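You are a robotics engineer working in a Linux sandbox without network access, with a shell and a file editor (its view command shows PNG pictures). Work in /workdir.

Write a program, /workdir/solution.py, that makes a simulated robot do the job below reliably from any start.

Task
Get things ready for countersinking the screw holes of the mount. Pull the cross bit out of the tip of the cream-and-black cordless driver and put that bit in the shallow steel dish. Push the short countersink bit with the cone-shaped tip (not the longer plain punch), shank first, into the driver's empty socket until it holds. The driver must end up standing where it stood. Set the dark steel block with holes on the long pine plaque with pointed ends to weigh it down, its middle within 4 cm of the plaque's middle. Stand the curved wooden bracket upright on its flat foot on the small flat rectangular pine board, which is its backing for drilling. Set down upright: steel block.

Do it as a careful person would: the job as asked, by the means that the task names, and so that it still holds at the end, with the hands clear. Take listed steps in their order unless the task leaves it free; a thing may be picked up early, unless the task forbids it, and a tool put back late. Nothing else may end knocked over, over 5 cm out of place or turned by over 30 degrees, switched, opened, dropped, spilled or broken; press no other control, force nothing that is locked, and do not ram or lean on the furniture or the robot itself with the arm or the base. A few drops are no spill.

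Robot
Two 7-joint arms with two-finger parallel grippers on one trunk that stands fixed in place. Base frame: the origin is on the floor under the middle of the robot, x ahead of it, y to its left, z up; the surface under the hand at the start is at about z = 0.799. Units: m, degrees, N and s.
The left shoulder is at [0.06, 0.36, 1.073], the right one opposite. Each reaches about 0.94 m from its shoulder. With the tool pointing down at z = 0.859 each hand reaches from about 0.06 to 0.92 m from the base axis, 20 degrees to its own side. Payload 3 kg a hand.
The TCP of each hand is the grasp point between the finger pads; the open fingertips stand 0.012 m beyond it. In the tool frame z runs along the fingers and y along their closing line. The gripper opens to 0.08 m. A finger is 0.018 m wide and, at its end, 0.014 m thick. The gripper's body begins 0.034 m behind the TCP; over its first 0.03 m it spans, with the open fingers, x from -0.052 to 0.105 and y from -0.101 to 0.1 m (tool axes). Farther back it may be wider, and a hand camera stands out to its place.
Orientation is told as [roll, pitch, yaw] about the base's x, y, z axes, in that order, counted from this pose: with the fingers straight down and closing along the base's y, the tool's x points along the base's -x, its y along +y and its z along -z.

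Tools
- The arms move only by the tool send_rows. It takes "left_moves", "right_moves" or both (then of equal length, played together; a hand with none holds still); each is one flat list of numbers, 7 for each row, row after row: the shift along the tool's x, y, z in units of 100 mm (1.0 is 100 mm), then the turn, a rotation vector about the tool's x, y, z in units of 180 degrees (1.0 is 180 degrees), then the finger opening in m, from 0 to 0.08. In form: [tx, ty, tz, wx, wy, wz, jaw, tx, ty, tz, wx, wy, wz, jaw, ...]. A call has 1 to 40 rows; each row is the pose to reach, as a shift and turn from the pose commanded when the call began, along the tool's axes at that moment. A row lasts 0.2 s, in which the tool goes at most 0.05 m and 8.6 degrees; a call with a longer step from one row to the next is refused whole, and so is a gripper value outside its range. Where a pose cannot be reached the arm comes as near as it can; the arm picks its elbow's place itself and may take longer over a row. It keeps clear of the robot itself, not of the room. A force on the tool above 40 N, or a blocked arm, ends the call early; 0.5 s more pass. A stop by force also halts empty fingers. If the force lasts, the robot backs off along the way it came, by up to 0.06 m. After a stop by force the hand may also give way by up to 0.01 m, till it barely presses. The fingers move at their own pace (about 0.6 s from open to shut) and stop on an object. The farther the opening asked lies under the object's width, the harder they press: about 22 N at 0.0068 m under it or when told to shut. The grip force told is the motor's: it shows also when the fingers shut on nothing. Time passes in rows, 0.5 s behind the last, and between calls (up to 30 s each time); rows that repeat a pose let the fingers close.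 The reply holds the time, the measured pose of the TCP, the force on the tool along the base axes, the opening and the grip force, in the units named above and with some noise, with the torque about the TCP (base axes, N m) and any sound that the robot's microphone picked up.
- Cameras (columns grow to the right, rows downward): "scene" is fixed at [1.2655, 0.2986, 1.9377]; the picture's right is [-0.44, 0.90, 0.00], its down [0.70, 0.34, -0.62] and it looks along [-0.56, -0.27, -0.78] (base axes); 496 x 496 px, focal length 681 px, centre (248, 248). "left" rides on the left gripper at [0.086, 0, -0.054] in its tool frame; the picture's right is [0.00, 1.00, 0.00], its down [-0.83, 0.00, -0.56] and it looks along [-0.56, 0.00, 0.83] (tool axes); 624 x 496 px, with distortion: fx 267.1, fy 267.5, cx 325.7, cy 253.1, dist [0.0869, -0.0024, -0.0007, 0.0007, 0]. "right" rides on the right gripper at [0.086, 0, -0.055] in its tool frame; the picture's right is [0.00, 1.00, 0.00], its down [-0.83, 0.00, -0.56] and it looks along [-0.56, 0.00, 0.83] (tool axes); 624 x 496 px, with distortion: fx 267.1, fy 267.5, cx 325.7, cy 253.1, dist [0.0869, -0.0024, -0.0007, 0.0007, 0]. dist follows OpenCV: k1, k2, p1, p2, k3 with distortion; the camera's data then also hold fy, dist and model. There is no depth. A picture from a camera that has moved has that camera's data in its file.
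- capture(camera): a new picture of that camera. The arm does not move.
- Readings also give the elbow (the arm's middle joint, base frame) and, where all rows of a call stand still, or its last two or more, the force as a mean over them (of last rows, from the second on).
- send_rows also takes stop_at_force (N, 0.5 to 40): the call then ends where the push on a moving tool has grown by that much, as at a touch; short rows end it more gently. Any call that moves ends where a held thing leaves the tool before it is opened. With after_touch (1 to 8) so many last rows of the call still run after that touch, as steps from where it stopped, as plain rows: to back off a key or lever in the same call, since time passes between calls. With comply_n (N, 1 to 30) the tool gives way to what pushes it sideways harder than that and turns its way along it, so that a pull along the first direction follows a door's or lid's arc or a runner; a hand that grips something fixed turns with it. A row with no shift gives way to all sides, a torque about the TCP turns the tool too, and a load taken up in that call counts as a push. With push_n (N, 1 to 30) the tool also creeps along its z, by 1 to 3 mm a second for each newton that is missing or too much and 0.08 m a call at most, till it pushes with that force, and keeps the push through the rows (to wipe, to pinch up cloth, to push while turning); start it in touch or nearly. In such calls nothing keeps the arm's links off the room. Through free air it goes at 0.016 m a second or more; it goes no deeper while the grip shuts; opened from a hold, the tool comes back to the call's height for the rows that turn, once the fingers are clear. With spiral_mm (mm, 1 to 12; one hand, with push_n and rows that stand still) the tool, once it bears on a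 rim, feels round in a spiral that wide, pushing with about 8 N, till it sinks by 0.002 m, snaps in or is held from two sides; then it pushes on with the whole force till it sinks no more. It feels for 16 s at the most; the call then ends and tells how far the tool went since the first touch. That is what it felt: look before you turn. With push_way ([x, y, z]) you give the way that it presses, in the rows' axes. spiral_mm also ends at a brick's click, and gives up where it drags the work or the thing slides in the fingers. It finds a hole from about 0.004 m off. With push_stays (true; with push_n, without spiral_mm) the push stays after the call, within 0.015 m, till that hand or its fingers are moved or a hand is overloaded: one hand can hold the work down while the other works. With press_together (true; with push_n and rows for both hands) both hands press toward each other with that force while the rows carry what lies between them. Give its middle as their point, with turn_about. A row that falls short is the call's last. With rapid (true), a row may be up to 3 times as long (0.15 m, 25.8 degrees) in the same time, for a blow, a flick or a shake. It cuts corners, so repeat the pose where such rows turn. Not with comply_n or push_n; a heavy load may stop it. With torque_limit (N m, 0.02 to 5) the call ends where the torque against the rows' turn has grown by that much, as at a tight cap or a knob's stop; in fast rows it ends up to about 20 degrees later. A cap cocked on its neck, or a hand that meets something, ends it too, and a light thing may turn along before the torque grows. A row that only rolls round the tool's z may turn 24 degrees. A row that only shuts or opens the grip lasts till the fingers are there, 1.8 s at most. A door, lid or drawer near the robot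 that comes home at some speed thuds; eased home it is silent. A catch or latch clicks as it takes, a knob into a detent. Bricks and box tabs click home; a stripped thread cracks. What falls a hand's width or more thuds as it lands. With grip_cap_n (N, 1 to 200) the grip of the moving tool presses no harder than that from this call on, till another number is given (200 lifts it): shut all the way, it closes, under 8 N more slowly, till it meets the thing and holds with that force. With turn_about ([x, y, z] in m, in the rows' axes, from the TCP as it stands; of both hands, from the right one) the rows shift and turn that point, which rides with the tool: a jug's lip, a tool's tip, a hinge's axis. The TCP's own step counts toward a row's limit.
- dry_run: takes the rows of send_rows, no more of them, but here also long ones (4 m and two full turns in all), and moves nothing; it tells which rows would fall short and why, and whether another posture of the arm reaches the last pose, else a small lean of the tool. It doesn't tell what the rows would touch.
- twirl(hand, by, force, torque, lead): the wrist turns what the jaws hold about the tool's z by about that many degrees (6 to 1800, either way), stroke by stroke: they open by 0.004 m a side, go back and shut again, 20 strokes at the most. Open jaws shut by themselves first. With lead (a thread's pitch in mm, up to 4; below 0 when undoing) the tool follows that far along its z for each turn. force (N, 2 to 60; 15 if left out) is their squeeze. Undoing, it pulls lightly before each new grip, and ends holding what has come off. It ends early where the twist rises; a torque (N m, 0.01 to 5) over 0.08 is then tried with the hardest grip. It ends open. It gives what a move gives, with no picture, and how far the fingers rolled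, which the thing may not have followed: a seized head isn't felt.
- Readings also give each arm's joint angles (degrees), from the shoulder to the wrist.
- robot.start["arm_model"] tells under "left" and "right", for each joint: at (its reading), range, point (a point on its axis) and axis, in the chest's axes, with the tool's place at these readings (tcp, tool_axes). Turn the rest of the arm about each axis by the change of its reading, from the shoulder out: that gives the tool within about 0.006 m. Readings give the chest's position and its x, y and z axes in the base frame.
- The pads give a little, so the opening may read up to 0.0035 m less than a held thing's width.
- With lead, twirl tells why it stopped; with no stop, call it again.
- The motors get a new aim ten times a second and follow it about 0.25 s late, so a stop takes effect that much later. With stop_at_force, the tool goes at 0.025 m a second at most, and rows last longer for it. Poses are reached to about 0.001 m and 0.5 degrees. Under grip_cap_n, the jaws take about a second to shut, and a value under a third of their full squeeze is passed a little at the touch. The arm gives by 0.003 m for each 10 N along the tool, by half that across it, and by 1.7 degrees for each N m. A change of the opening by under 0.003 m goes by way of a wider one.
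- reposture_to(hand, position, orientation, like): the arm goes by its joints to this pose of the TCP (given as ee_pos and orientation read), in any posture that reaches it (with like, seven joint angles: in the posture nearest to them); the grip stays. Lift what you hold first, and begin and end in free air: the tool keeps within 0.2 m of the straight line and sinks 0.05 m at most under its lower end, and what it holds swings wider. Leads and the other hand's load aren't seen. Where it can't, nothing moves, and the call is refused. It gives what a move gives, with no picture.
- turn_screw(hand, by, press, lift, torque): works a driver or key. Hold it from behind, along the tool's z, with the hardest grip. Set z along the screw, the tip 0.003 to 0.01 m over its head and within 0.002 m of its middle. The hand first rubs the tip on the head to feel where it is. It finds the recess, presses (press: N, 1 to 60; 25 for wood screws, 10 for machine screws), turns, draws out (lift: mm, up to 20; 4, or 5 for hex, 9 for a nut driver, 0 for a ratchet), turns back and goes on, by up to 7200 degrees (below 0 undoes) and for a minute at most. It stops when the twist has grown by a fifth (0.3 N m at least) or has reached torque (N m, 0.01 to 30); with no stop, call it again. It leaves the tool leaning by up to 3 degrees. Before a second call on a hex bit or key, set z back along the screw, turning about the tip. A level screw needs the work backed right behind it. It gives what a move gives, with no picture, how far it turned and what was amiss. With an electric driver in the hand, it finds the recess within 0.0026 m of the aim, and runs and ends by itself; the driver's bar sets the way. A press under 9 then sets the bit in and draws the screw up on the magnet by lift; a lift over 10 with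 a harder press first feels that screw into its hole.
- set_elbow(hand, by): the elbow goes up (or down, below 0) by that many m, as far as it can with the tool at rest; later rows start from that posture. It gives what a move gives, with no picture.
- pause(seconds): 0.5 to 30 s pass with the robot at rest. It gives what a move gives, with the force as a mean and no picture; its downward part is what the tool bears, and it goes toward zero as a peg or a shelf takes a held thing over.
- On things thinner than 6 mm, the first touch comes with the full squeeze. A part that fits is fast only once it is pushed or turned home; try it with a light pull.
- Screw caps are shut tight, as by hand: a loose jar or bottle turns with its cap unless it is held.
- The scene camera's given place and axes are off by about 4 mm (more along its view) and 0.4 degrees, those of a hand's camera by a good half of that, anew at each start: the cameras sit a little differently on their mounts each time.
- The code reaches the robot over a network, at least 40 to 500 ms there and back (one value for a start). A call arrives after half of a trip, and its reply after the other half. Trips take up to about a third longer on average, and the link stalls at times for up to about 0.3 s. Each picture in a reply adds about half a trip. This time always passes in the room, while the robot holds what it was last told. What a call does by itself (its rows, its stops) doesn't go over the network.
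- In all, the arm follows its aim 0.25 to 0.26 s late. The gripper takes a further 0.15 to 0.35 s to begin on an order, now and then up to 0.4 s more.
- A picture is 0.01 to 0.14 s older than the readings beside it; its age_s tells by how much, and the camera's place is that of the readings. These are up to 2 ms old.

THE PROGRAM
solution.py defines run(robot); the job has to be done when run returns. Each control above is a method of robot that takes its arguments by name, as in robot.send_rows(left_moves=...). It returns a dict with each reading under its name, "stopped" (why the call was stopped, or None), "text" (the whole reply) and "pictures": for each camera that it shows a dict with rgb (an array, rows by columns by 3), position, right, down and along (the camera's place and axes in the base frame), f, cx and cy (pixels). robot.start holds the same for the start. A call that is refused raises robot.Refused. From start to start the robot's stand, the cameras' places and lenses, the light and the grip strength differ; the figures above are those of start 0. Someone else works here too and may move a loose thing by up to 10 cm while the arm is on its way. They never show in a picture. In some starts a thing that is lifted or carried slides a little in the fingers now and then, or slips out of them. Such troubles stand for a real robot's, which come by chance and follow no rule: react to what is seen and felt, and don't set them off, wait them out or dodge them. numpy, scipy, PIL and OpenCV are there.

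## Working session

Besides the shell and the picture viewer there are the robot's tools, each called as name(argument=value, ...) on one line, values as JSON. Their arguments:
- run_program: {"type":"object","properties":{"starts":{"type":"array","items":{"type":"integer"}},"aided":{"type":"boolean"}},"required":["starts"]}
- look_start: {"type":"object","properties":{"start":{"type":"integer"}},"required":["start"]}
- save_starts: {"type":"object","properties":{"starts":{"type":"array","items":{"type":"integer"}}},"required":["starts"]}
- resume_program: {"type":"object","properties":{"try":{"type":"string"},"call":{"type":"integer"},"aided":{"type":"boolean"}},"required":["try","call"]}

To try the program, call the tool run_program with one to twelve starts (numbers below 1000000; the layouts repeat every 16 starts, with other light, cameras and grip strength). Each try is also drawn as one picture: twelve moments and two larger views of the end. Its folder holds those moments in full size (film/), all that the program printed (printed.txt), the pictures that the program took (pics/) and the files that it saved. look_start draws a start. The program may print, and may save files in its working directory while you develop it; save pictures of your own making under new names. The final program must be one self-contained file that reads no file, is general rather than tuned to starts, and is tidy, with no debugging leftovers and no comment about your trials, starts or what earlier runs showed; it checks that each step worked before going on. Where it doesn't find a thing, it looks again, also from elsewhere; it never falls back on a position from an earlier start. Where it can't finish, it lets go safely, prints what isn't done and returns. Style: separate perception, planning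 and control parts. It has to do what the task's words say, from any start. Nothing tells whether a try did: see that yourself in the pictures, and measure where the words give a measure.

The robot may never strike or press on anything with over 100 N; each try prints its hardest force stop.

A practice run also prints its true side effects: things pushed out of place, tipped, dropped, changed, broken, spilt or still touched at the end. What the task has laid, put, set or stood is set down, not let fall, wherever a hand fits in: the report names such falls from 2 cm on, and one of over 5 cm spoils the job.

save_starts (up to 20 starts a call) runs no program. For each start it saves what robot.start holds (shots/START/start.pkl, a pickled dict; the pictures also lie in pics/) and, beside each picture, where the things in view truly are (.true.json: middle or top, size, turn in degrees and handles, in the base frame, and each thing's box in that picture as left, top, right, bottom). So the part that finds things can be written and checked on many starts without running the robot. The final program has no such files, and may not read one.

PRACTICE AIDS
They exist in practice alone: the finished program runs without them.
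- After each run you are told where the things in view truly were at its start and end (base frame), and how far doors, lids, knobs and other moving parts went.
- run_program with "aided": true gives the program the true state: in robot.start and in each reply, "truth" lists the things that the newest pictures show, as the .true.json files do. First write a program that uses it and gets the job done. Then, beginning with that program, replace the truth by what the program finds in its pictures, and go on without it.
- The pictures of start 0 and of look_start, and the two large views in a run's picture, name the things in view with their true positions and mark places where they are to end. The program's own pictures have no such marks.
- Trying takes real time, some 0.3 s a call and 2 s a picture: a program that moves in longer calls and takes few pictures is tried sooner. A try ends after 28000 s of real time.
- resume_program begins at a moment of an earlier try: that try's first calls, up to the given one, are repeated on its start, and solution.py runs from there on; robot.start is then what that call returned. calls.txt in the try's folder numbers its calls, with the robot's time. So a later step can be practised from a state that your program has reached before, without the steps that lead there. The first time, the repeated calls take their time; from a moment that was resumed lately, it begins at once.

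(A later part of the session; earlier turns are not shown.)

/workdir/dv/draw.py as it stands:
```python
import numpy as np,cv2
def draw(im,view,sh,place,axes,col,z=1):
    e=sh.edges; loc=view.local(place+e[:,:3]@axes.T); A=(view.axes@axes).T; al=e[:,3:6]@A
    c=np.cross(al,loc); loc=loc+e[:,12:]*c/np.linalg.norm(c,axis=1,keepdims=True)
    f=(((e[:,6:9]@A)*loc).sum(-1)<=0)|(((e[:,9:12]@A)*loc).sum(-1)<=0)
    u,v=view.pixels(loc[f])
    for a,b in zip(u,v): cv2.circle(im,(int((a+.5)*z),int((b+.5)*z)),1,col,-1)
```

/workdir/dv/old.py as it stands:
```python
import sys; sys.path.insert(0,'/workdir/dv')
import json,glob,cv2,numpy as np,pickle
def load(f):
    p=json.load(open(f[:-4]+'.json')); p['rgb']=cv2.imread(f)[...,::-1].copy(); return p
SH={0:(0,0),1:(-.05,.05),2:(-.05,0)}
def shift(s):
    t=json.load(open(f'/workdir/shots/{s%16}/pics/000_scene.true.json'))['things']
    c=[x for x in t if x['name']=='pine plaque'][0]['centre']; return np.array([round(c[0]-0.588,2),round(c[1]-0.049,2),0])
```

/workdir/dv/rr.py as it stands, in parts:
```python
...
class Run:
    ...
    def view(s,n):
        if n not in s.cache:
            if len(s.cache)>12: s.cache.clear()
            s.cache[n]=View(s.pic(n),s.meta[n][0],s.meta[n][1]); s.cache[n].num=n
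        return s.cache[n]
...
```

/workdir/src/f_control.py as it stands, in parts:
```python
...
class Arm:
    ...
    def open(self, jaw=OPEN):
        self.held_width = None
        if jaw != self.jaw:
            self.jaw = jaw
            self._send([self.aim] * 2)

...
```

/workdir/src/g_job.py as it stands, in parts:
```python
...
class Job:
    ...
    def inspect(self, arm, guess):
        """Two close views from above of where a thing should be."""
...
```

```bash
cd /workdir && cat src/f_control.py dv/tail.py dv/rr.py dv/lg.sh
```

```text
# ======================================================================================================================
# Control
# ======================================================================================================================

OPEN = 0.08


class Failure(Exception):
    """A step did not go as it should."""


class Link:
    """The robot with its newest readings."""

    def __init__(self, robot):
        self.robot, self.readings = robot, robot.start

    def call(self, name, **arguments):
        try:
            reply = getattr(self.robot, name)(**arguments)
        except self.robot.Refused as refusal:
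            raise Failure(f"the robot refused a move ({refusal})") from refusal
        if "left_ee_pos" in reply:
            self.readings = reply
        return reply


class Arm:
    """One arm with its gripper and camera. While it carries something, every move checks that it is still there."""

    def __init__(self, link, side):
        self.link, self.side = link, side
        self.model = Kinematics(link.robot.start, side)
        self.aim, self.jaw, self.held_width = self.pose, OPEN, None
        self.mount = camera_mount(link.robot.start["pictures"][side], *self.pose, self.opening)

    def _read(self, name):
        return np.array(self.link.readings[f"{self.side}_{name}"], float)

    @property
    def position(self):
        return self._read("ee_pos")

    @property
    def axes(self):
        return Rotation.from_euler("xyz", self._read("orientation"), degrees=True).as_matrix() @ TOOL_DOWN

    @property
    def pose(self):
        return self.position, self.axes

    @property
    def opening(self):
        return float(self._read("opening"))

    @property
    def joints(self):
        return self._read("joint angles")

    def view(self, picture):
        return View(picture, self.position + self.axes @ self.mount, self.opening)

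    def look(self):
        self.rest()
        return self.view(self.link.call("capture", camera=self.side)["pictures"][self.side])

    def rest(self):
        """Let the arm come to rest; returns the mean force on the tool."""
        self.link.call("pause", seconds=0.5)
        self._check_hold()
        return self._read("mean force")

    def _check_hold(self):
        if self.held_width and (self.opening < self.held_width / 2 or self._read("grasp_force") < 3):
            self.held_width = None
            raise Failure(f"the {self.side} hand lost what it held")

    def _send(self, poses, way=None, **options):
        """Play the poses as rows. Along the way, if one is given, the tool may end elsewhere than it was sent."""
        position, axes = self.aim
        rows = [[*10 * (point - position) @ axes, *Rotation.from_matrix(axes.T @ frame).as_rotvec() / np.pi, self.jaw]
                for point, frame in poses]
        reply = self.link.call("send_rows", **{f"{self.side}_moves": np.ravel(rows).tolist()}, **options)
        position, axes = poses[-1]
        if way is not None:
            position = position + way * ((self.position - position) @ way)
        arrived = np.linalg.norm(self.position - position) < 0.006 and angle_between(self.axes, axes) < 4
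        self.aim = (position, axes) if arrived else self.pose
        self._check_hold()
        return arrived, reply["stopped"]

    def _path(self, position, axes, pace):
        axes = self.aim[1] if axes is None else axes
        count = max(np.linalg.norm(position - self.aim[0]) / pace, angle_between(self.aim[1], axes) / 7, 1)
        return between(self.aim, (position, axes), min(int(np.ceil(count)), 40))

    def move(self, position, axes=None, pace=0.035, **options):
        """Go straight to a pose through free air."""
        arrived, stopped = self._send(self._path(position, axes, pace), **options)
        if stopped or not arrived:
            self.aim = self.pose
            raise Failure(f"the {self.side} hand did not get where it should ({stopped or 'it fell short'})")

    def shift(self, offset, pace=0.035):
        self.move(self.aim[0] + offset, pace=pace)

    def rise(self, height):
        if self.aim[0][2] < height - 0.002:
            self.shift((height - self.aim[0][2]) * UP)

    def approach(self, position, axes=None):
        """Go to a pose close to things, and stop at any touch."""
        self.move(position, axes, 0.005, stop_at_force=4)

    def touch(self, offset, force):
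        """Move slowly by the offset at the most; returns whether the force grew by so much on the way."""
        return bool(self._send(self._path(self.aim[0] + offset, None, 0.002), unit(offset), stop_at_force=force)[1])

    def push_down(self, force, rows, **options):
        """Push down with this force for so many rows."""
        self._send([self.aim] * rows, UP, push_n=force, push_way=(-UP @ self.aim[1]).tolist(), **options)
        if options:
            self.aim = self.pose

    def is_anchored(self, force):
        """Ease off and pull upwards, little by little; returns whether what is held stays put under this force."""
        seated = self.position[2]
        for _ in range(12):
            pull = -self.rest()[2]
            if self.position[2] > seated + 0.004:
                break
            if pull > force:
                self.touch(-0.0005 * pull * UP, 20)
                return True
            self.touch(max(0.00035 * (force + 0.8 - pull), 0.0007) * UP, 20)
        return False

    def swing(self, position, axes):
        """Change to the working posture for a pose, high above the bench."""
        goal = self.model.posture(position, axes)
        if goal is None:
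            raise Failure(f"the {self.side} hand cannot reach there")
        hops = [(*self.model.forward(joints)[:2], joints) for joints in self.model.hops(self.joints, goal)]
        for point, frame, joints in hops + [(position, axes, goal)]:
            with warnings.catch_warnings():
                warnings.simplefilter("ignore")
                orientation = Rotation.from_matrix(frame @ TOOL_DOWN).as_euler("xyz", degrees=True)
            stopped = self.link.call("reposture_to", hand=self.side, position=point.tolist(),
                                     orientation=orientation.tolist(), like=joints.tolist())["stopped"]
            self.aim = self.pose if stopped else (point, frame)
            self._check_hold()
            if stopped:
                raise Failure(f"the {self.side} arm was stopped ({stopped})")

    def open(self, jaw=OPEN):
        self.held_width = None
        if jaw != self.jaw:
            self.jaw = jaw
            self._send([self.aim] * 2)

    def grasp(self, width, tolerance):
        """Shut the fingers; returns whether they stopped on something about that wide."""
        self.jaw = 0.0
        self._send([self.aim] * 2)
        self.held_width = self.opening if abs(self.opening - width) < tolerance else None
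        return self.held_width is not None


# ---------------------------------------------------------------- development tail
import time as _time, traceback as _tb, contextlib as _cl, pickle as _pk, functools as _ft
np.set_printoptions(precision=4, suppress=True, linewidth=250)
_NAMES = {PLAQUE: 'pine plaque', BOARD: 'pine blank', BLOCK: 'steel setup block', BRACKET: 'wooden bracket', DISH: 'steel dish', DRIVER: 'cordless driver', COUNTERSINK: 'countersink bit', CROSS_BIT: 'cross bit'}
_S = dict(n=0, truth={}, views=[], rec=[], t=0)
def _fmt(x):
    if isinstance(x, list) and x and isinstance(x[0], Sighting): x = [x[0]] + [y for y in x if y.distance(x[0].place) > 0.015 or abs(wrap(y.yaw - x[0].yaw, y.kind.shape.period or 360)) > 45][:2]
    if isinstance(x, Sighting):
        t = _S['truth'].get(_NAMES[x.kind]); e = ''
        if t: e = f" err {np.round((x.place[:2]-t['centre'][:2])*1000,1)} tyaw {t.get('yaw')} tz {t['centre'][2]} tilt {t.get('tilt')}"
        return f"<{x.kind.name} {x.place} {x.yaw:.0f} s={x.score:.2f}{e}>"
    if isinstance(x, Kind): return x.name
    if isinstance(x, View): return f"V{getattr(x,'num','?')}"
    if isinstance(x, Arm): return x.side
    if isinstance(x, (Job, Scene)): return ''
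    if isinstance(x, (list, tuple)): return '[' + ', '.join(_fmt(i) for i in x[:4]) + ']'
    if isinstance(x, np.ndarray) and x.ndim == 2: return 'R'
    if isinstance(x, float): return f'{x:.4g}'
    if callable(x): return ''
    return str(x)
def _trace(owner, name, before=False, rec=False):
    f = getattr(owner, name) if owner else globals()[name]
    def g(*a, **k):
        if before: print(f"[{_S['n']} {_S['t']}] > {name}", *[_fmt(x) for x in a])
        t = _time.time(); r = f(*a, **k)
        if not before: print(f"[{_S['n']} {_S['t']}]   {name}", *[_fmt(x) for x in a], '->', _fmt(r), f'({_time.time()-t:.1f}s)')
        if rec: _S['rec'].append((name, [_pack(x) for x in a], _pack(r), dict(_S['truth'])))
        return r
    setattr(owner, name, g) if owner else globals().__setitem__(name, g)
def _pack(x):
    if isinstance(x, Sighting): return ('S', x.kind.name, x.place, x.yaw, x.score)
    if isinstance(x, Kind): return ('K', x.name)
    if isinstance(x, View): return ('V', x.num)
    if isinstance(x, (Job, Scene, Arm)): return None
    if isinstance(x, (list, tuple)): return [_pack(i) for i in x]
    return x
_view = Arm.view
def _v(self, pic):
    v = _view(self, pic); v.num = f"{_S['n']:03d}_{self.side}"; _S['views'].append((v.num, v.origin, self.opening, self.pose)); return v
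Arm.view = _v
_call = Link.call
def _c(self, name, **k):
    try: r = _call(self, name, **k)
    except Failure as e:
        print('      REFUSED', name, e, {a: b for a, b in k.items() if not a.endswith('moves')}); raise
    _S['n'] += 1; _S['t'] = r.get('time_s', _S['t'])
    for t in r.get('truth', []):
        if 'centre' in t: _S['truth'][t['name']] = t
    h = k.get('hand') or ('left' if 'left_moves' in k else 'right' if 'right_moves' in k else None)
    extra = [l for l in r['text'].split('\n') if l and not l.startswith(('left_', 'right_', 'time_s', 'chest', 'left joints', 'right joints', 'stopped'))] if name != 'capture' else []
    if h:
        o = {a: b for a, b in k.items() if a in ('stop_at_force', 'push_n', 'spiral_mm')}
        print(f"      {_S['n']} {name[:4]} {h[0]} {r[h+'_ee_pos']} {r[h+'_orientation']} F{r[h+'_force']} o={r[h+'_opening']} q{np.round(r[h+'_joint angles']).astype(int).tolist()}", o or '', (r['stopped'] or '')[:130], extra or '')
    elif name == 'pause': print(f"      {_S['n']} pause L{r['left_ee_pos']} {r['left_mean force']} R{r['right_ee_pos']} {r['right_mean force']}", extra or '')
    return r
Link.call = _c
for _n in ('socket_rim', 'socket_is_filled', 'shank_in_hand', 'button_azimuth'): _trace(None, _n, rec=True)
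_trace(Arm, 'is_anchored'); _trace(Scene, 'sightings', rec=True); _trace(Job, 'confirm', rec=True)
for _n in ('survey', 'locate', 'pick_bit', 'hold_driver', 'pull_cross_bit', 'put_down', 'insert', 'seat', 'regrip', 'set_on', 'clear_hands', 'reach_over'): _trace(Job, _n, before=True)
_run = run
def run(robot):
    for t in robot.start.get('truth', []):
        if 'centre' in t: _S['truth'][t['name']] = t
    with open('log.txt', 'w') as f, _cl.redirect_stdout(f):
        try: _run(robot)
        except Exception: _tb.print_exc(file=f)
    _pk.dump(dict(views=_S['views'], rec=_S['rec']), open('rec.pkl', 'wb'))
    out = [l.rstrip().split(': ', 1)[-1][:70] for l in open('log.txt') if l.startswith(('Trouble', 'Not done', 'The job', 'Traceback')) or 'Error' in l]
    print('; '.join(f'{out.count(l)}x {l}' for l in dict.fromkeys(out)))
import sys,pickle,glob,time; sys.path.insert(0,'/workdir/dv')
from old import load
from geo import sheet,rect
from draw import draw
exec(''.join(open(f).read() for f in sorted(glob.glob('/workdir/src/[a-e]_*.py'))))
np.set_printoptions(precision=4,suppress=True,linewidth=200)
KINDS={k.name:k for k in(PLAQUE,BOARD,BLOCK,BRACKET,DISH,DRIVER,COUNTERSINK,CROSS_BIT)}
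NAMES={PLAQUE:'pine plaque',BOARD:'pine blank',BLOCK:'steel setup block',BRACKET:'wooden bracket',DISH:'steel dish',DRIVER:'cordless driver',COUNTERSINK:'countersink bit',CROSS_BIT:'cross bit'}
class Run:
    def __init__(s,d):
        s.d=d if d.startswith(('runs','/')) else '/workdir/runs/'+d; r=pickle.load(open(s.d+'/rec.pkl','rb')); s.meta={v[0]:v[1:] for v in r['views']}; s.rec=r['rec']; s.cache={}
        fs=sorted((f for f in glob.glob(s.d+'/pics/*.png') if 'scene' not in f),key=lambda f:(int(f.split('/')[-1].split('_')[0]),f)); s.files=dict(zip([v[0] for v in r['views']],fs))
    def pic(s,n): return load(s.files[n])
    def view(s,n):
        if n not in s.cache:
            if len(s.cache)>12: s.cache.clear()
            s.cache[n]=View(s.pic(n),s.meta[n][0],s.meta[n][1]); s.cache[n].num=n
        return s.cache[n]
    def un(s,x):
        if isinstance(x,tuple) and x and isinstance(x[0],str):
            if x[0]=='V': return s.view(x[1])
            if x[0]=='K': return KINDS[x[1]]
            if x[0]=='S': return Sighting(KINDS[x[1]],*x[2:])
        if isinstance(x,list): return [s.un(i) for i in x]
        return x
def crop(v,place,half,size=400,items=()):
    u,w=v.pixels(v.local(place)); h=int(half*v.scale(place)); z=size/(2*h); u,w=int(u),int(w)
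    M=np.float32([[z,0,-(u-h)*z+z/2-.5],[0,z,-(w-h)*z+z/2-.5]]); im=cv2.warpAffine(v.rgb,M,(size,size),flags=cv2.INTER_CUBIC)
    class W:
        axes=v.axes; local=v.local
        def pixels(l): a,b=v.pixels(l); return a-(u-h),b-(w-h)
    for sh,p,A,c in items: draw(im,W,sh,p,A,c,z)
    return im
#!/bin/bash
# usage: lg.sh rundir pattern : summary lines only
grep -v '^      ' $1/log.txt | sed -e 's/\(s=[0-9.]* err \[[^]]*\]\)[^>]*>/\1>/g' -e 's/  */ /g' | cut -c1-${2:-200}
```

```bash
cd /workdir && cat src/g_job.py
```

```text
# ======================================================================================================================
# The job
# ======================================================================================================================

ROUNDS = 6
BIT_WIDTH = 0.0064
LOW_HOLD, HIGH_HOLD = 0.103, 0.148
PULL_HEIGHT = SOCKET_HEIGHT + 0.014
GRIP_POINTS = {BLOCK: np.array([0, 0, 0.043]), BRACKET: np.array([0.005, 0, 0.058])}
PARKING, OVERVIEW = np.array([0.40, 0.46, 1.18]), np.array([0.47, 0.15, 1.18])
STATIONS = grid((0.45, 0.66), (0.14, 0.36, -0.08), (1.12,))


@dataclass
class Load:
    """A thing in a hand: its kind, spheres round it in the tool's axes, and a pose at which it can be put down."""
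    kind: Kind
    spheres: np.ndarray
    home: tuple


class Job:
    """Each step returns True once it has seen that its goal holds; till then, each call does a round of work."""

    def __init__(self, robot):
        link = Link(robot)
        self.left, self.right = Arm(link, "left"), Arm(link, "right")
        self.first_views = [arm.view(robot.start["pictures"][arm.side]) for arm in (self.left, self.right)]
        self.scene, self.loads = Scene(), {}
        self.cross_bit_out = self.countersink_entered = False

    def run(self):
        steps = {"put the cross bit in the dish": self.stow_cross_bit,
                 "push the countersink bit into the socket": self.fit_countersink,
                 "set the steel block on the plaque": lambda: self.set_on(BLOCK, PLAQUE, 0.025),
                 "stand the bracket on the board": lambda: self.set_on(BRACKET, BOARD, 0.017)}
        undone = [name for name, step in steps.items() if not self.accomplish(name, step)]
        print(f"Not done: {'; '.join(undone)}." if undone else "The job is done.")

    def accomplish(self, name, step):
        done, troubled = False, True
        for _ in range(ROUNDS):
            try:
                if troubled:
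                    self.survey()
                done, troubled = step(), False
            except Failure as trouble:
                print(f"Trouble while trying to {name}: {trouble}.")
                troubled = True
            if done or troubled:
                self.clear_hands()
            if done:
                break
        return done

    # ---- Getting about -----------------------------------------------------------------------------------------------

    def obstacles(self, *exempt):
        held = [load.kind for load in self.loads.values()]
        return [thing for kind, thing in self.scene.things.items() if kind not in (*exempt, *held)]

    def roomiest(self, arm, poses, opening, *exempt):
        """The first of the poses with ample room, or else the one with the most."""
        rooms = [room(arm.model, pose, opening, self.obstacles(*exempt)) for pose in poses]
        if not rooms or max(rooms) < -0.005:
            raise Failure(f"the {arm.side} hand has no room to work there")
        return poses[int(np.argmax(rooms))]

    def travel(self, arm, position, axes):
        """Go up, across and down to a pose, no higher than the things on the way ask for."""
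        if is_level(axes) != is_level(arm.axes) or arm.model.solve(position, axes, arm.joints) is None:
            arm.rise(TRAVEL_Z)
            arm.swing(np.r_[position[:2], max(position[2], TRAVEL_Z)], axes)
        else:
            spheres = np.r_[hand_spheres(arm.opening), self.loads[arm].spheres if arm in self.loads else np.empty((0, 4))]
            height = cruise_height(arm.aim, (position, axes), spheres, self.obstacles())
            arm.rise(height)
            arm.move(np.r_[position[:2], height], axes, 0.025 if arm in self.loads else 0.035)
        if arm.aim[0][2] > position[2] + 0.001:
            arm.move(position, axes)

    def park(self, arm):
        """Let go, draw the hand out from among the things and leave the bench to the other arm."""
        position = PARKING * (1, arm.model.sign, 1)
        if np.linalg.norm(arm.position - position) < 0.02:
            return
        arm.open(arm.jaw or min(arm.opening + 0.016, OPEN))
        if is_level(arm.axes) and arm.position[2] < TRAVEL_Z - 0.02:
            arm.open()
            arm.shift(-0.08 * arm.axes[:, 2])
        arm.rise(TRAVEL_Z)
        arm.open()
        arm.swing(position, downward(0))

    def clear_hands(self):
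        """Put down whatever is still carried, let go of the driver and park both arms."""
        for arm in sorted((self.left, self.right), key=lambda arm: -arm.position[2]):
            for action in (self.put_back, self.park):
                try:
                    action(arm)
                except Failure as trouble:
                    print(f"Trouble while clearing the hands: {trouble}.")

    def put_back(self, arm):
        if arm in self.loads and arm.held_width:
            arm.shift(0.03 * UP, 0.005)
            self.put_down(arm, *self.loads[arm].home)
        self.loads.pop(arm, None)

    def put_down(self, arm, position, axes):
        """Carry the load to where the tool would be at this pose, lower it till it is borne, and let go."""
        self.travel(arm, position + 0.02 * UP, axes)
        if not arm.touch(-0.035 * UP, 2.5):
            raise Failure(f"nothing bore the {self.loads[arm].kind.name} where it was to go")
        arm.open(arm.opening + 0.016)
        del self.loads[arm]
        arm.shift(0.05 * UP, 0.012)

    # ---- Looking -----------------------------------------------------------------------------------------------------

    def survey(self):
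        """Look over the bench with both hands and bring the places of the larger things up to date."""
        views, self.first_views = self.first_views, []
        for arm in (self.left, self.right):
            self.travel(arm, OVERVIEW * (1, arm.model.sign, 1), downward(0))
            views.append(arm.look())
            self.park(arm)
        for kind in (PLAQUE, BOARD, DRIVER, DISH, BLOCK, BRACKET):
            self.scene.update(kind, views)

    def inspect(self, arm, guess):
        """Two close views from above of where a thing should be."""
        kind, views = guess.kind, []
        height = guess.top + max(0.09, 0.55 * max(kind.size))
        for offset in ((-0.035, 0.04), (0.025, -0.04)):
            spot = np.r_[guess.place[:2] + np.multiply(offset, (1, arm.model.sign)), height]
            poses = [(spot + lift * UP, downward(yaw)) for lift in (0, 0.05, 0.12, 0.25) for yaw in (0, 45, -45)]
            self.travel(arm, *self.roomiest(arm, poses, arm.opening))
            views.append(arm.look())
        return views

    def guesses(self, kind, arm):
        """Where a thing may be: where it was last seen, then wherever it seems to show from stations over the bench."""
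        tried = [self.scene.things[kind]] if kind in self.scene.things else []
        yield from tried
        for station in sorted(STATIONS * (1, arm.model.sign, 1), key=tried[0].distance if tried else lambda _: 0):
            self.travel(arm, station, downward(0))
            for guess in self.scene.sightings(kind, [arm.look()])[:3]:
                if all(earlier.distance(guess.place) > 0.05 for earlier in tried):
                    tried.append(guess)
                    yield guess

    def locate(self, kind, arm):
        """Find a thing and make sure of it from close by."""
        for guess in self.guesses(kind, arm):
            for _ in range(2):
                found = self.scene.recognise(kind, self.inspect(arm, guess), guess.place)
                if found is None:
                    break
                if found.distance(guess.place) < 0.05:
                    return found
                guess = found
        raise Failure(f"the {kind.name} is nowhere to be seen")

    def confirm(self, thing, views):
        """The thing as the last views before a grasp show it; it must still be about where it was."""
        found = refit(thing, views)
        if found.score < 0.75 * thing.kind.least or found.distance(thing.place) > 0.012:
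            raise Failure(f"the {thing.kind.name} is no longer where it was")
        self.scene.things[thing.kind] = found
        return found

    # ---- Taking hold -------------------------------------------------------------------------------------------------

    def reach_over(self, arm, thing, grip, yaws, jaw):
        """Bring the open fingers over a point of a thing, with one of the yaws against its own, and look again."""
        def pose(yaw):
            return thing.place + thing.axes @ grip, downward(thing.yaw + yaw)

        position, axes = self.roomiest(arm, [pose(yaw) for yaw in yaws], jaw, thing.kind)
        yaw = azimuth_of(-axes[:, 0]) - thing.yaw
        arm.open(jaw)
        self.travel(arm, np.r_[position[:2], thing.top + 0.045], axes)
        thing = self.confirm(thing, [arm.look()])
        position, axes = pose(yaw)
        arm.move(np.r_[position[:2], thing.top + 0.025], axes)
        return thing, position, axes

    def take(self, arm, thing, width, tolerance):
        if not arm.grasp(width, tolerance):
            raise Failure(f"the fingers did not close on the {thing.kind.name}")
        self.loads[arm] = Load(thing.kind, thing_spheres(thing, *arm.pose), arm.pose)
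        arm.shift(0.02 * UP, 0.008)

    def pick_bit(self, arm, bit, yaws):
        """Take a lying bit off the bench; returns the bit's middle in the tool's axes."""
        bit, position, axes = self.reach_over(arm, bit, np.array([0.006, 0, FINGERTIP]), yaws, 0.024)
        arm.approach(position + 0.007 * UP, axes)
        if not arm.touch(-0.016 * UP, 2):
            raise Failure(f"the fingers found no bench under the {bit.kind.name}")
        middle = (bit.place - arm.position) @ arm.axes * (1, 0, 0) + (0, 0, FINGERTIP - BIT_WIDTH / 2)
        self.take(arm, bit, BIT_WIDTH, 0.0015)
        return middle

    def hold_driver(self, arm, height, azimuths):
        """Steady the driver from the side, without shifting it; returns the azimuth of the fingers."""
        driver = self.scene.things[DRIVER]
        poses = [(driver.place + height * UP, level(azimuth)) for azimuth in azimuths]
        axes = self.roomiest(arm, poses, OPEN, DRIVER)[1]
        arm.open()
        self.travel(arm, np.r_[(driver.place - 0.14 * axes[:, 2])[:2], TRAVEL_Z - 0.05], axes)
        views = [arm.look()]
        driver = self.scene.recognise(DRIVER, views, driver.place) or self.locate(DRIVER, arm)
        buttons = button_azimuth(views, driver) if height > LOW_HOLD else None
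        poses = [(driver.place + height * UP, level(azimuth)) for azimuth in azimuths if spares_buttons(azimuth, buttons)]
        axes = self.roomiest(arm, poses, OPEN, DRIVER)[1]
        self.travel(arm, driver.place + (height + 0.03) * UP - 0.11 * axes[:, 2], axes)
        views = [arm.look()]
        driver = self.confirm(driver, views)
        arm.move(driver.place + height * UP - 0.05 * axes[:, 2], axes)
        driver = self.confirm(driver, views + [arm.look()])
        arm.approach(driver.place + height * UP, axes)
        if not arm.grasp(0.039, 0.005):
            raise Failure("the fingers did not close on the driver")
        return azimuth_of(axes[:, 2])

    # ---- The cross bit -----------------------------------------------------------------------------------------------

    def stow_cross_bit(self):
        dish = self.locate(DISH, self.right)
        if self.cross_bit_out:
            bit = self.locate(CROSS_BIT, self.right)
            if dish.distance(bit.place) < 0.04:
                return True
            middle = self.pick_bit(self.right, bit, (180, 0))
        else:
            middle = self.pull_cross_bit(dish)
        self.travel(self.right, *self.over_dish(dish, middle, 0.12))
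        dish = self.scene.recognise(DISH, [self.right.look()], dish.place) or self.locate(DISH, self.right)
        self.put_down(self.right, *self.over_dish(dish, middle))
        self.scene.things[CROSS_BIT] = Sighting(CROSS_BIT, np.r_[dish.place[:2], CROSS_BIT.floor], 0, 0)
        return False

    def over_dish(self, dish, middle, height=0.0):
        """A pose that puts the middle of the held bit over that of the dish."""
        floor = dish.place + (0.003 + FINGERTIP) * UP
        poses = [(floor - downward(yaw) @ middle * (1, 1, 0), downward(yaw)) for yaw in (0, 20, -20, 40, -40, 65, -65, 90)]
        position, axes = self.roomiest(self.right, poses, 0.025, DISH, CROSS_BIT)
        return position + height * UP, axes

    def pull_cross_bit(self, dish):
        """One hand steadies the driver, the other draws the bit out; returns the bit's middle in the tool's axes."""
        holder, puller = self.left, self.right
        self.park(puller)
        if DRIVER not in self.scene.things:
            self.locate(DRIVER, puller)
        self.hold_driver(holder, LOW_HOLD, (-70, -80, -60, -90, -100))
        driver = self.scene.things[DRIVER]
        poses = [(driver.place + PULL_HEIGHT * UP, level(azimuth)) for azimuth in (60, 75, 90, 45)]
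        position, axes = self.roomiest(puller, poses, 0.03, DRIVER)
        puller.open(0.03)
        self.travel(puller, position - 0.07 * axes[:, 2], axes)
        rim, fit = socket_rim([puller.look()], driver.place + SOCKET_HEIGHT * UP)
        grip = np.r_[rim[:2], position[2]] if fit > 0.3 else position
        middle = np.array([SOCKET_HEIGHT + 0.007 - PULL_HEIGHT, 0, 0.0065])
        puller.approach(grip - middle[2] * axes[:, 2], axes)
        self.scene.things[CROSS_BIT] = Sighting(CROSS_BIT, driver.place, 0, 0)
        if not puller.grasp(BIT_WIDTH, 0.002):
            self.cross_bit_out = puller.opening < 0.002
            raise Failure("the fingers did not close on the cross bit")
        puller.shift(0.035 * UP, 0.004)
        self.cross_bit_out = True
        spheres = np.array([(*(middle + (x, 0, 0)), 0.004) for x in (-0.025, 0, 0.025)])
        self.loads[puller] = Load(CROSS_BIT, spheres, self.over_dish(dish, middle))
        puller.shift(-0.06 * axes[:, 2])
        self.park(holder)
        return middle

    # ---- The countersink bit -----------------------------------------------------------------------------------------

    def fit_countersink(self):
        if not self.cross_bit_out:
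            raise Failure("the socket is not empty")
        inserter, holder = self.left, self.right
        if self.countersink_entered:
            rim, azimuths = self.hold_socket()
            self.countersink_entered = socket_is_filled(holder.look(), rim)
            if not self.countersink_entered:
                raise Failure("the countersink bit is not in the socket")
            self.regrip(rim, level(azimuths[0]))
        else:
            self.park(holder)
            end = self.pick_bit(inserter, self.locate(COUNTERSINK, inserter), (180,)) + (COUNTERSINK_PROFILE[0, 0], 0, 0)
            rim, azimuths = self.hold_socket()
            self.insert(rim, end, azimuths)
        self.seat(rim)
        inserter.open(0.03)
        inserter.shift(-0.06 * inserter.axes[:, 2], 0.015)
        self.countersink_entered = socket_is_filled(holder.look(), rim)
        if not self.countersink_entered:
            raise Failure("the countersink bit did not stay in the socket")
        return True

    def hold_socket(self):
        """Steady the driver with a camera on its socket; returns the rim and the azimuths left to the other hand."""
        azimuth = self.hold_driver(self.right, HIGH_HOLD, (70, 80, 60, 90, 50, 100, 40, 30))
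        rim, fit = socket_rim([self.right.look()], self.scene.things[DRIVER].place + SOCKET_HEIGHT * UP)
        if fit < 0.3:
            raise Failure("the socket does not show")
        return rim, [other for other in (-90, -82, -74, -66, -58, -98, -106) if abs(wrap(other - azimuth)) > 120
                     and self.left.model.posture(rim + 0.02 * UP, level(other)) is not None]

    def measure_shank(self, rim, end, axes):
        """Show the held bit to the other hand's camera from three places; returns its end and its lean in the hand."""
        inserter, holder, views, poses = self.left, self.right, [], []
        for side in (-0.018, 0.018, 0):
            inserter.move(rim + 0.013 * UP + side * holder.axes[:, 1] - axes @ end, axes, 0.012, stop_at_force=4)
            views.append(holder.look())
            poses.append(inserter.pose)
        end, lean, fit = shank_in_hand(views, poses, end)
        if fit < 0.25:
            raise Failure("the countersink bit does not show in the hand")
        return end, lean

    def insert(self, rim, end, azimuths):
        """Get the shank into the socket's mouth: by light pushes at several turns, then by feeling round."""
        inserter = self.left
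        if not azimuths:
            raise Failure("the socket is out of the left hand's reach")
        axes = level(azimuths[0])
        self.travel(inserter, rim + 0.06 * UP - axes @ end - 0.05 * axes[:, 2], axes)
        inserter.move(rim + 0.04 * UP - axes @ end, axes)
        end, lean = self.measure_shank(rim, end, axes)
        self.countersink_entered = True

        def pose(azimuth, height):
            frame = level(azimuth) @ turn((0, 1, 0), -lean * (abs(lean) > 6))
            return rim + height * UP - frame @ end, frame

        def height():
            return (inserter.position + inserter.axes @ end - rim)[2]

        for search in ({}, {"spiral_mm": 3}):
            for azimuth in azimuths[::3] if search else azimuths:
                inserter.move(*pose(azimuth, 0.004), pace=0.004)
                inserter.touch(-0.011 * UP, 2)
                if height() > -0.004:
                    inserter.push_down(10 if search else 3, 5, **search)
                if height() < -0.004:
                    return
                inserter.touch(0.008 * UP, 20)
        self.countersink_entered = False
        raise Failure("the countersink bit did not go into the socket")

    def regrip(self, rim, axes):
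        """Take the bit that stands in the socket anew, high enough to push it home."""
        inserter, position = self.left, rim + 0.018 * UP - 0.0088 * axes[:, 2]
        inserter.open(0.03)
        if np.linalg.norm(inserter.position - position) > 0.03:
            self.travel(inserter, position - 0.07 * axes[:, 2], axes)
        inserter.approach(position, axes)
        if not inserter.grasp(BIT_WIDTH, 0.002):
            raise Failure("the fingers did not close on the countersink bit")

    def seat(self, rim):
        """Push the bit home and try with a light pull that it holds."""
        inserter = self.left
        self.loads.pop(inserter, None)
        self.scene.things.pop(COUNTERSINK, None)
        for force in (12, 16, 20):
            inserter.push_down(force, 10)
            if inserter.is_anchored(3):
                return
            self.regrip(rim, inserter.aim[1])
        raise Failure("the countersink bit does not hold in the socket")

    # ---- The block and the bracket -----------------------------------------------------------------------------------

    def set_on(self, kind, support_kind, tolerance):
        """Stand a thing on the middle of its support; it is turned along the support if it would overhang."""
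        arm = self.left
        support, thing = self.locate(support_kind, arm), self.locate(kind, arm)
        if thing.place[2] > support.top - 0.005 and support.distance(thing.place) < tolerance:
            return True
        yaws = sorted((0, 180), key=lambda yaw: abs(wrap(thing.yaw + yaw)))
        thing, position, axes = self.reach_over(arm, thing, GRIP_POINTS[kind], yaws, kind.size[1] + 0.026)
        arm.approach(position, axes)
        self.take(arm, thing, kind.size[1], 0.004)
        foot = (thing.place - position) @ axes

        def pose():
            yaw = azimuth_of(-axes[:, 0])
            along = yaw + wrap(support.yaw - yaw, 180)
            yaws = [yaw] * (kind.size[0] < 0.7 * support_kind.size[1]) + [along, along - 180 * np.sign(along - yaw)]
            poses = [(np.r_[support.place[:2], support.top] - downward(yaw) @ foot, downward(yaw)) for yaw in yaws]
            return self.roomiest(arm, poses, arm.opening + 0.016, support_kind)

        position, frame = pose()
        self.travel(arm, position + 0.02 * UP, frame)
        self.put_down(arm, *pose())
        self.scene.things[kind] = Sighting(kind, position + frame @ foot, azimuth_of(frame[:, 0]), 0)
        return False


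def run(robot):
    Job(robot).run()
```

View /workdir/start0/pics/000_scene.png

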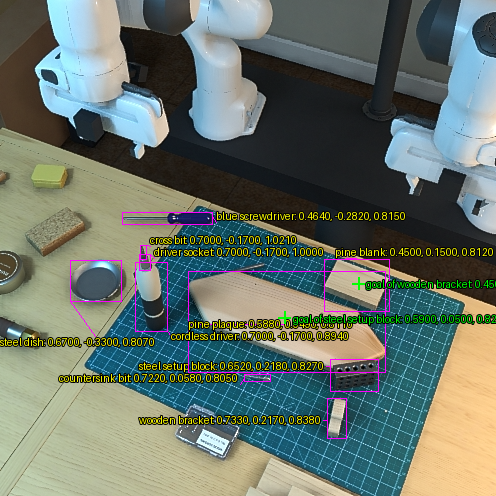

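```bash
cd /workdir && ls runs | tail -30; dv/lg.sh runs/019_start12 170 | sed -n 1,90p
```

```text
007_start0
008_start0
009_start0
010_start0
010_start1
011_start0
012_start1
012_start10
012_start11
012_start12
012_start2
012_start3
012_start4
012_start5
012_start6
012_start7
012_start8
012_start9
013_start12
014_start12
015_start2
016_start2
017_start0
018_start0
019_start1
019_start12
019_start2
019_start3
019_start4
019_start7
[0 0] > survey 
[10 11.2] sightings pine plaque [V000_left, V000_right, V004_left, V009_right] None -> [<pine plaque [0.5375 0.1013 0.802 ] 93 s=0.84 err [-0.5 2.3]>, <pine plaque [0.533
[10 11.2] sightings pine board [V000_left, V000_right, V004_left, V009_right] None -> [<pine board [0.3983 0.1996 0.802 ] 90 s=0.86 err [-1.7 -0.4]>, <pine board [0.8333 
[10 11.2] sightings cordless driver [V000_left, V000_right, V004_left, V009_right] None -> [<cordless driver [ 0.648 -0.1197 0.802 ] 0 s=0.64 err [-2. 0.3]>] (0.5s)
[10 11.2] sightings steel dish [V000_left, V000_right, V004_left, V009_right] None -> [<steel dish [ 0.62 -0.2825 0.799 ] 0 s=0.69 err [ 0. -2.5]>, <steel dish [ 0.6053 -
[10 11.2] sightings steel block [V000_left, V000_right, V004_left, V009_right] None -> [<steel block [0.5997 0.2675 0.802 ] 124 s=0.65 err [-2.3 -0.5]>, <steel block [ 0.
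[10 11.2] sightings wooden bracket [V000_left, V000_right, V004_left, V009_right] None -> [<wooden bracket [0.6805 0.2678 0.802 ] 10 s=0.60 err [-2.5 0.8]>, <wooden brack
[10 11.2] > locate steel dish right
[17 40.0] sightings steel dish [V014_right, V017_right] [ 0.62 -0.2825 0.799 ] 0.13 -> [<steel dish [ 0.62 -0.2803 0.799 ] 0 s=0.60 err [ 0. -0.3]>] (0.3s)
[17 40.0] > pull_cross_bit <steel dish [ 0.62 -0.2803 0.799 ] 0 s=0.60 err [ 0. -0.3]>
[20 45.4] > hold_driver left 0.103 [-70, -80, -60, -90]
[26 54.3] sightings cordless driver [V026_left] [ 0.648 -0.1197 0.802 ] 0.13 -> [<cordless driver [ 0.65 -0.1205 0.802 ] 0 s=0.72 err [ 0. -0.5]>, <cordless driver [ 0.65
[30 58.4] confirm <cordless driver [ 0.65 -0.1205 0.802 ] 0 s=0.72 err [ 0. -0.5]> [V030_left] -> <cordless driver [ 0.6498 -0.12 0.802 ] 0 s=0.72 err [-0.2 0. ]> (0.1s)
[33 61.0] confirm <cordless driver [ 0.6498 -0.12 0.802 ] 0 s=0.72 err [-0.2 0. ]> [V030_left, V033_left] -> <cordless driver [ 0.6498 -0.12 0.802 ] 0 s=0.69 err [-0.2 0.
[42 75.9] socket_rim [V042_right] [ 0.6498 -0.12 1.0142] -> [[ 0.6503 -0.1202 1.0142], 0.3943] (0.0s)
[60 107.2] sightings steel dish [V060_right] [ 0.62 -0.2803 0.799 ] 0.13 -> [<steel dish [ 0.62 -0.28 0.799] 0 s=0.70 err [0. 0.]>, <steel dish [ 0.6072 -0.2662 0.799 ] 0
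[60 107.2] > put_down right [ 0.613 -0.28 0.814] R
[65 115.4] > locate steel dish right
[72 122.1] sightings steel dish [V069_right, V072_right] [ 0.62 -0.28 0.799] 0.13 -> [<steel dish [ 0.6197 -0.28 0.799 ] 0 s=0.60 err [-0.3 0. ]>] (0.3s)
[72 122.1] > locate cross bit right
[79 130.2] sightings cross bit [V076_right, V079_right] [ 0.62 -0.28 0.802] 0.13 -> [<cross bit [ 0.6199 -0.2787 0.802 ] 179 s=0.25 err [-1.1 -0.7]>, <cross bit [ 0.6171 
[83 136.4] sightings cross bit [V083_right] -> [<cross bit [ 0.6469 -0.0985 0.802 ] 138 s=0.38 err [ 25.9 179.5]>, <cross bit [ 0.7599 -0.1921 0.802 ] 180 s=0.37 err [138
[90 144.7] sightings cross bit [V087_right, V090_right] [ 0.6469 -0.0985 0.802 ] 0.13 -> [<cross bit [ 0.5218 -0.0867 0.821 ] 130 s=0.48 err [-99.2 191.3]>, <cross bit [ 
[97 154.7] sightings cross bit [V094_right, V097_right] [ 0.5218 -0.0867 0.821 ] 0.13 -> [<cross bit [ 0.4439 -0.0086 0.802 ] -59 s=0.44 err [-177.1 269.4]>, <cross bit [
[106 167.2] sightings cross bit [V102_right, V106_right] [ 0.7599 -0.1921 0.802 ] 0.13 -> [<cross bit [ 0.7839 -0.173 0.802 ] 84 s=0.30 err [162.9 105. ]>, <cross bit [ 0
[110 174.3] sightings cross bit [V110_right] -> [<cross bit [0.6711 0.1108 0.802 ] 106 s=0.66 err [ 50.1 388.8]>, <cross bit [0.6714 0.1093 0.802 ] -74 s=0.61 err [ 50.4 
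Trouble while trying to put the cross bit in the dish: the right hand has no room to work there.
[114 180.7] > clear_hands 
[118 189.2] > survey 
[126 201.1] > locate steel dish right
[133 211.2] sightings steel dish [V130_right, V133_right] [ 0.6197 -0.28 0.799 ] 0.13 -> [<steel dish [ 0.62 -0.2803 0.799 ] 0 s=0.62 err [ 0. -0.3]>] (0.3s)
[133 211.2] > locate cross bit right
[141 221.4] sightings cross bit [V138_right, V141_right] [ 0.4439 -0.0086 0.802 ] 0.13 -> [<cross bit [ 0.4449 -0.0102 0.802 ] -50 s=0.66 err [-176.1 267.8]>, <cross bit 
[141 221.4] > pick_bit right <cross bit [ 0.4449 -0.0102 0.802 ] -50 s=0.66 err [-176.1 267.8]> [180, 0]
[141 221.4] > reach_over right <cross bit [ 0.4449 -0.0102 0.802 ] -50 s=0.66 err [-176.1 267.8]> [0.006 0. 0.012] [180, 0] 0.024
[146 230.9] confirm <cross bit [ 0.4449 -0.0102 0.802 ] -50 s=0.66 err [-176.1 267.8]> [V146_right] -> <cross bit [ 0.4442 -0.0079 0.802 ] -55 s=0.46 err [-176.8 270.1]> 
[156 245.9] sightings steel dish [V156_right] [ 0.62 -0.2803 0.799 ] 0.13 -> [<steel dish [ 0.62 -0.2803 0.799 ] 0 s=0.65 err [ 0. -0.3]>, <steel dish [ 0.6072 -0.2669 0.
[156 245.9] > put_down right [ 0.6145 -0.2803 0.814 ] R
[161 253.1] > locate steel dish right
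[168 259.6] sightings steel dish [V165_right, V168_right] [ 0.62 -0.2803 0.799 ] 0.13 -> [<steel dish [ 0.62 -0.2803 0.799 ] 0 s=0.57 err [ 0. -0.3]>] (0.2s)
[168 259.6] > locate cross bit right
[175 267.4] sightings cross bit [V172_right, V175_right] [ 0.62 -0.2803 0.802 ] 0.13 -> [<cross bit [ 0.6164 -0.2866 0.802 ] 176 s=0.38 err [ -4.6 -10.6]>, <cross bit [ 0
[175 267.4] > clear_hands 
[179 275.8] > survey 
[187 289.1] > locate countersink bit left
[191 295.5] sightings countersink bit [V191_left] -> [<countersink bit [0.6731 0.1057 0.802 ] 109 s=0.69 err [ 1.1 -2.3]>, <countersink bit [0.6713 0.1096 0.802 ] -68 s=0
[198 304.6] sightings countersink bit [V195_left, V198_left] [0.6731 0.1057 0.802 ] 0.13 -> [<countersink bit [0.6714 0.1088 0.802 ] -69 s=0.49 err [-0.6 0.8]>, <counters
[198 304.6] > pick_bit left <countersink bit [0.6714 0.1088 0.802 ] -69 s=0.49 err [-0.6 0.8]> [180]
[198 304.6] > reach_over left <countersink bit [0.6714 0.1088 0.802 ] -69 s=0.49 err [-0.6 0.8]> [0.006 0. 0.012] [180] 0.024
Trouble while trying to push the countersink bit into the socket: the countersink bit is no longer where it was.
[203 313.6] > clear_hands 
[209 324.5] > survey 
[217 337.2] > locate countersink bit left
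[224 347.8] sightings countersink bit [V221_left, V224_left] [0.6714 0.1088 0.802 ] 0.13 -> [<countersink bit [0.6719 0.1074 0.802 ] 106 s=0.61 err [-0.1 -0.6]>, <counter
[224 347.8] > pick_bit left <countersink bit [0.6719 0.1074 0.802 ] 106 s=0.61 err [-0.1 -0.6]> [180]
[224 347.8] > reach_over left <countersink bit [0.6719 0.1074 0.802 ] 106 s=0.61 err [-0.1 -0.6]> [0.006 0. 0.012] [180] 0.024
[229 355.8] confirm <countersink bit [0.6719 0.1074 0.802 ] 106 s=0.61 err [-0.1 -0.6]> [V229_left] -> <countersink bit [0.6721 0.108 0.802 ] 107 s=0.46 err [0.1 0. ]> (0
[234 362.7] > hold_driver right 0.148 [70, 80, 60, 90]
[240 370.6] sightings cordless driver [V240_right] [ 0.6498 -0.12 0.802 ] 0.13 -> [<cordless driver [ 0.6578 -0.1 0.802 ] 0 s=0.28 err [ 7.8 20. ]>, <cordless driver [ 0.
[240 370.6] > locate cordless driver right
[249 381.2] sightings cordless driver [V246_right, V249_right] [ 0.6498 -0.12 0.802 ] 0.13 -> [<cordless driver [ 0.6465 -0.119 0.802 ] 0 s=0.54 err [-3.5 1. ]>] (0.2s)
[249 381.2] button_azimuth [V240_right] <cordless driver [ 0.6465 -0.119 0.802 ] 0 s=0.54 err [-3.5 1. ]> -> None (0.0s)
Trouble while trying to push the countersink bit into the socket: the cordless driver is no longer where it was.
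[255 389.4] > clear_hands 
[261 399.3] > put_down left [0.6698 0.1138 0.8143] R
[270 415.9] > survey 
[278 428.4] > locate countersink bit left
[285 438.0] sightings countersink bit [V282_left, V285_left] [0.6721 0.108 0.802 ] 0.13 -> [<countersink bit [0.6709 0.1079 0.802 ] 106 s=0.60 err [-0.1 -1.1]>, <counters
[285 438.0] > pick_bit left <countersink bit [0.6709 0.1079 0.802 ] 106 s=0.60 err [-0.1 -1.1]> [180]
[285 438.0] > reach_over left <countersink bit [0.6709 0.1079 0.802 ] 106 s=0.60 err [-0.1 -1.1]> [0.006 0. 0.012] [180] 0.024
[290 445.7] confirm <countersink bit [0.6709 0.1079 0.802 ] 106 s=0.60 err [-0.1 -1.1]> [V290_left] -> <countersink bit [0.6714 0.1083 0.802 ] 107 s=0.45 err [ 0.4 -0.7]>
[295 452.5] > hold_driver right 0.148 [70, 80, 60, 90]
[301 459.7] sightings cordless driver [V301_right] [ 0.6465 -0.119 0.802 ] 0.13 -> [<cordless driver [ 0.658 -0.0995 0.802 ] 0 s=0.29 err [ 8. 20.5]>, <cordless driver [ 
[301 459.7] > locate cordless driver right
[310 470.3] sightings cordless driver [V307_right, V310_right] [ 0.6465 -0.119 0.802 ] 0.13 -> [<cordless driver [ 0.6455 -0.1187 0.802 ] 0 s=0.55 err [-4.5 1.3]>] (0.2s)
[310 470.3] button_azimuth [V301_right] <cordless driver [ 0.6455 -0.1187 0.802 ] 0 s=0.55 err [-4.5 1.3]> -> None (0.0s)
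Trouble while trying to push the countersink bit into the socket: the cordless driver is no longer where it was.
[316 478.7] > clear_hands 
[322 488.7] > put_down left [0.6705 0.1142 0.8143] R
[331 504.5] > survey 
[339 515.9] > locate countersink bit left
[346 525.7] sightings countersink bit [V343_left, V346_left] [0.6714 0.1083 0.802 ] 0.13 -> [<countersink bit [0.6686 0.1081 0.802 ] -75 s=0.48 err [-3.4 0.1]>, <counters
[346 525.7] > pick_bit left <countersink bit [0.6686 0.1081 0.802 ] -75 s=0.48 err [-3.4 0.1]> [180]
[346 525.7] > reach_over left <countersink bit [0.6686 0.1081 0.802 ] -75 s=0.48 err [-3.4 0.1]> [0.006 0. 0.012] [180] 0.024
Trouble while trying to push the countersink bit into the socket: the countersink bit is no longer where it was.
[351 534.7] > clear_hands 
[357 545.5] > survey 
[365 556.8] > locate countersink bit left
[372 566.6] sightings countersink bit [V369_left, V372_left] [0.6686 0.1081 0.802 ] 0.13 -> [<countersink bit [0.6721 0.1076 0.802 ] 106 s=0.53 err [ 0.1 -0.4]>, <counter
[372 566.6] > pick_bit left <countersink bit [0.6721 0.1076 0.802 ] 106 s=0.53 err [ 0.1 -0.4]> [180]
```

```bash
cd /workdir && cat > /tmp/a.py <<'E'
exec(open('/workdir/dv/rr.py').read())
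import inspect; print(inspect.getsource(sheet)); print(inspect.getsource(draw))
r=Run('019_start12')
ims=[r.view(n).rgb for n in ('240_right','076_right','195_left','229_left')]
cv2.imwrite('/workdir/view/a.png',cv2.cvtColor(np.vstack([np.hstack(ims[:2]),np.hstack(ims[2:])]),cv2.COLOR_RGB2BGR))
print([k for k in r.meta][:60])
E
python3 /tmp/a.py
```

```text
def sheet(ims,out,cols):
    h=max(i.shape[0] for i in ims); w=max(i.shape[1] for i in ims); M=np.zeros((h*((len(ims)+cols-1)//cols),w*cols,3),np.uint8)
    for k,i in enumerate(ims): M[k//cols*h:k//cols*h+i.shape[0],k%cols*w:k%cols*w+i.shape[1]]=i
    cv2.imwrite(out,M[...,::-1])

def draw(im,view,sh,place,axes,col,z=1):
    e=sh.edges; loc=view.local(place+e[:,:3]@axes.T); A=(view.axes@axes).T; al=e[:,3:6]@A
    c=np.cross(al,loc); loc=loc+e[:,12:]*c/np.linalg.norm(c,axis=1,keepdims=True)
    f=(((e[:,6:9]@A)*loc).sum(-1)<=0)|(((e[:,9:12]@A)*loc).sum(-1)<=0)
    u,v=view.pixels(loc[f])
    for a,b in zip(u,v): cv2.circle(im,(int((a+.5)*z),int((b+.5)*z)),1,col,-1)

['000_left', '000_right', '004_left', '009_right', '014_right', '017_right', '026_left', '030_left', '033_left', '042_right', '060_right', '069_right', '072_right', '076_right', '079_right', '083_right', '087_right', '090_right', '094_right', '097_right', '102_right', '106_right', '110_right', '114_right', '121_left', '125_right', '130_right', '133_right', '138_right', '141_right', '146_right', '156_right', '165_right', '168_right', '172_right', '175_right', '182_left', '186_right', '191_left', '195_left', '198_left', '203_left', '212_left', '216_right', '221_left', '224_left', '229_left', '240_right', '246_right', '249_right', '255_right', '273_left', '277_right', '282_left', '285_left', '290_left', '301_right', '307_right', '310_right', '316_right']
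```

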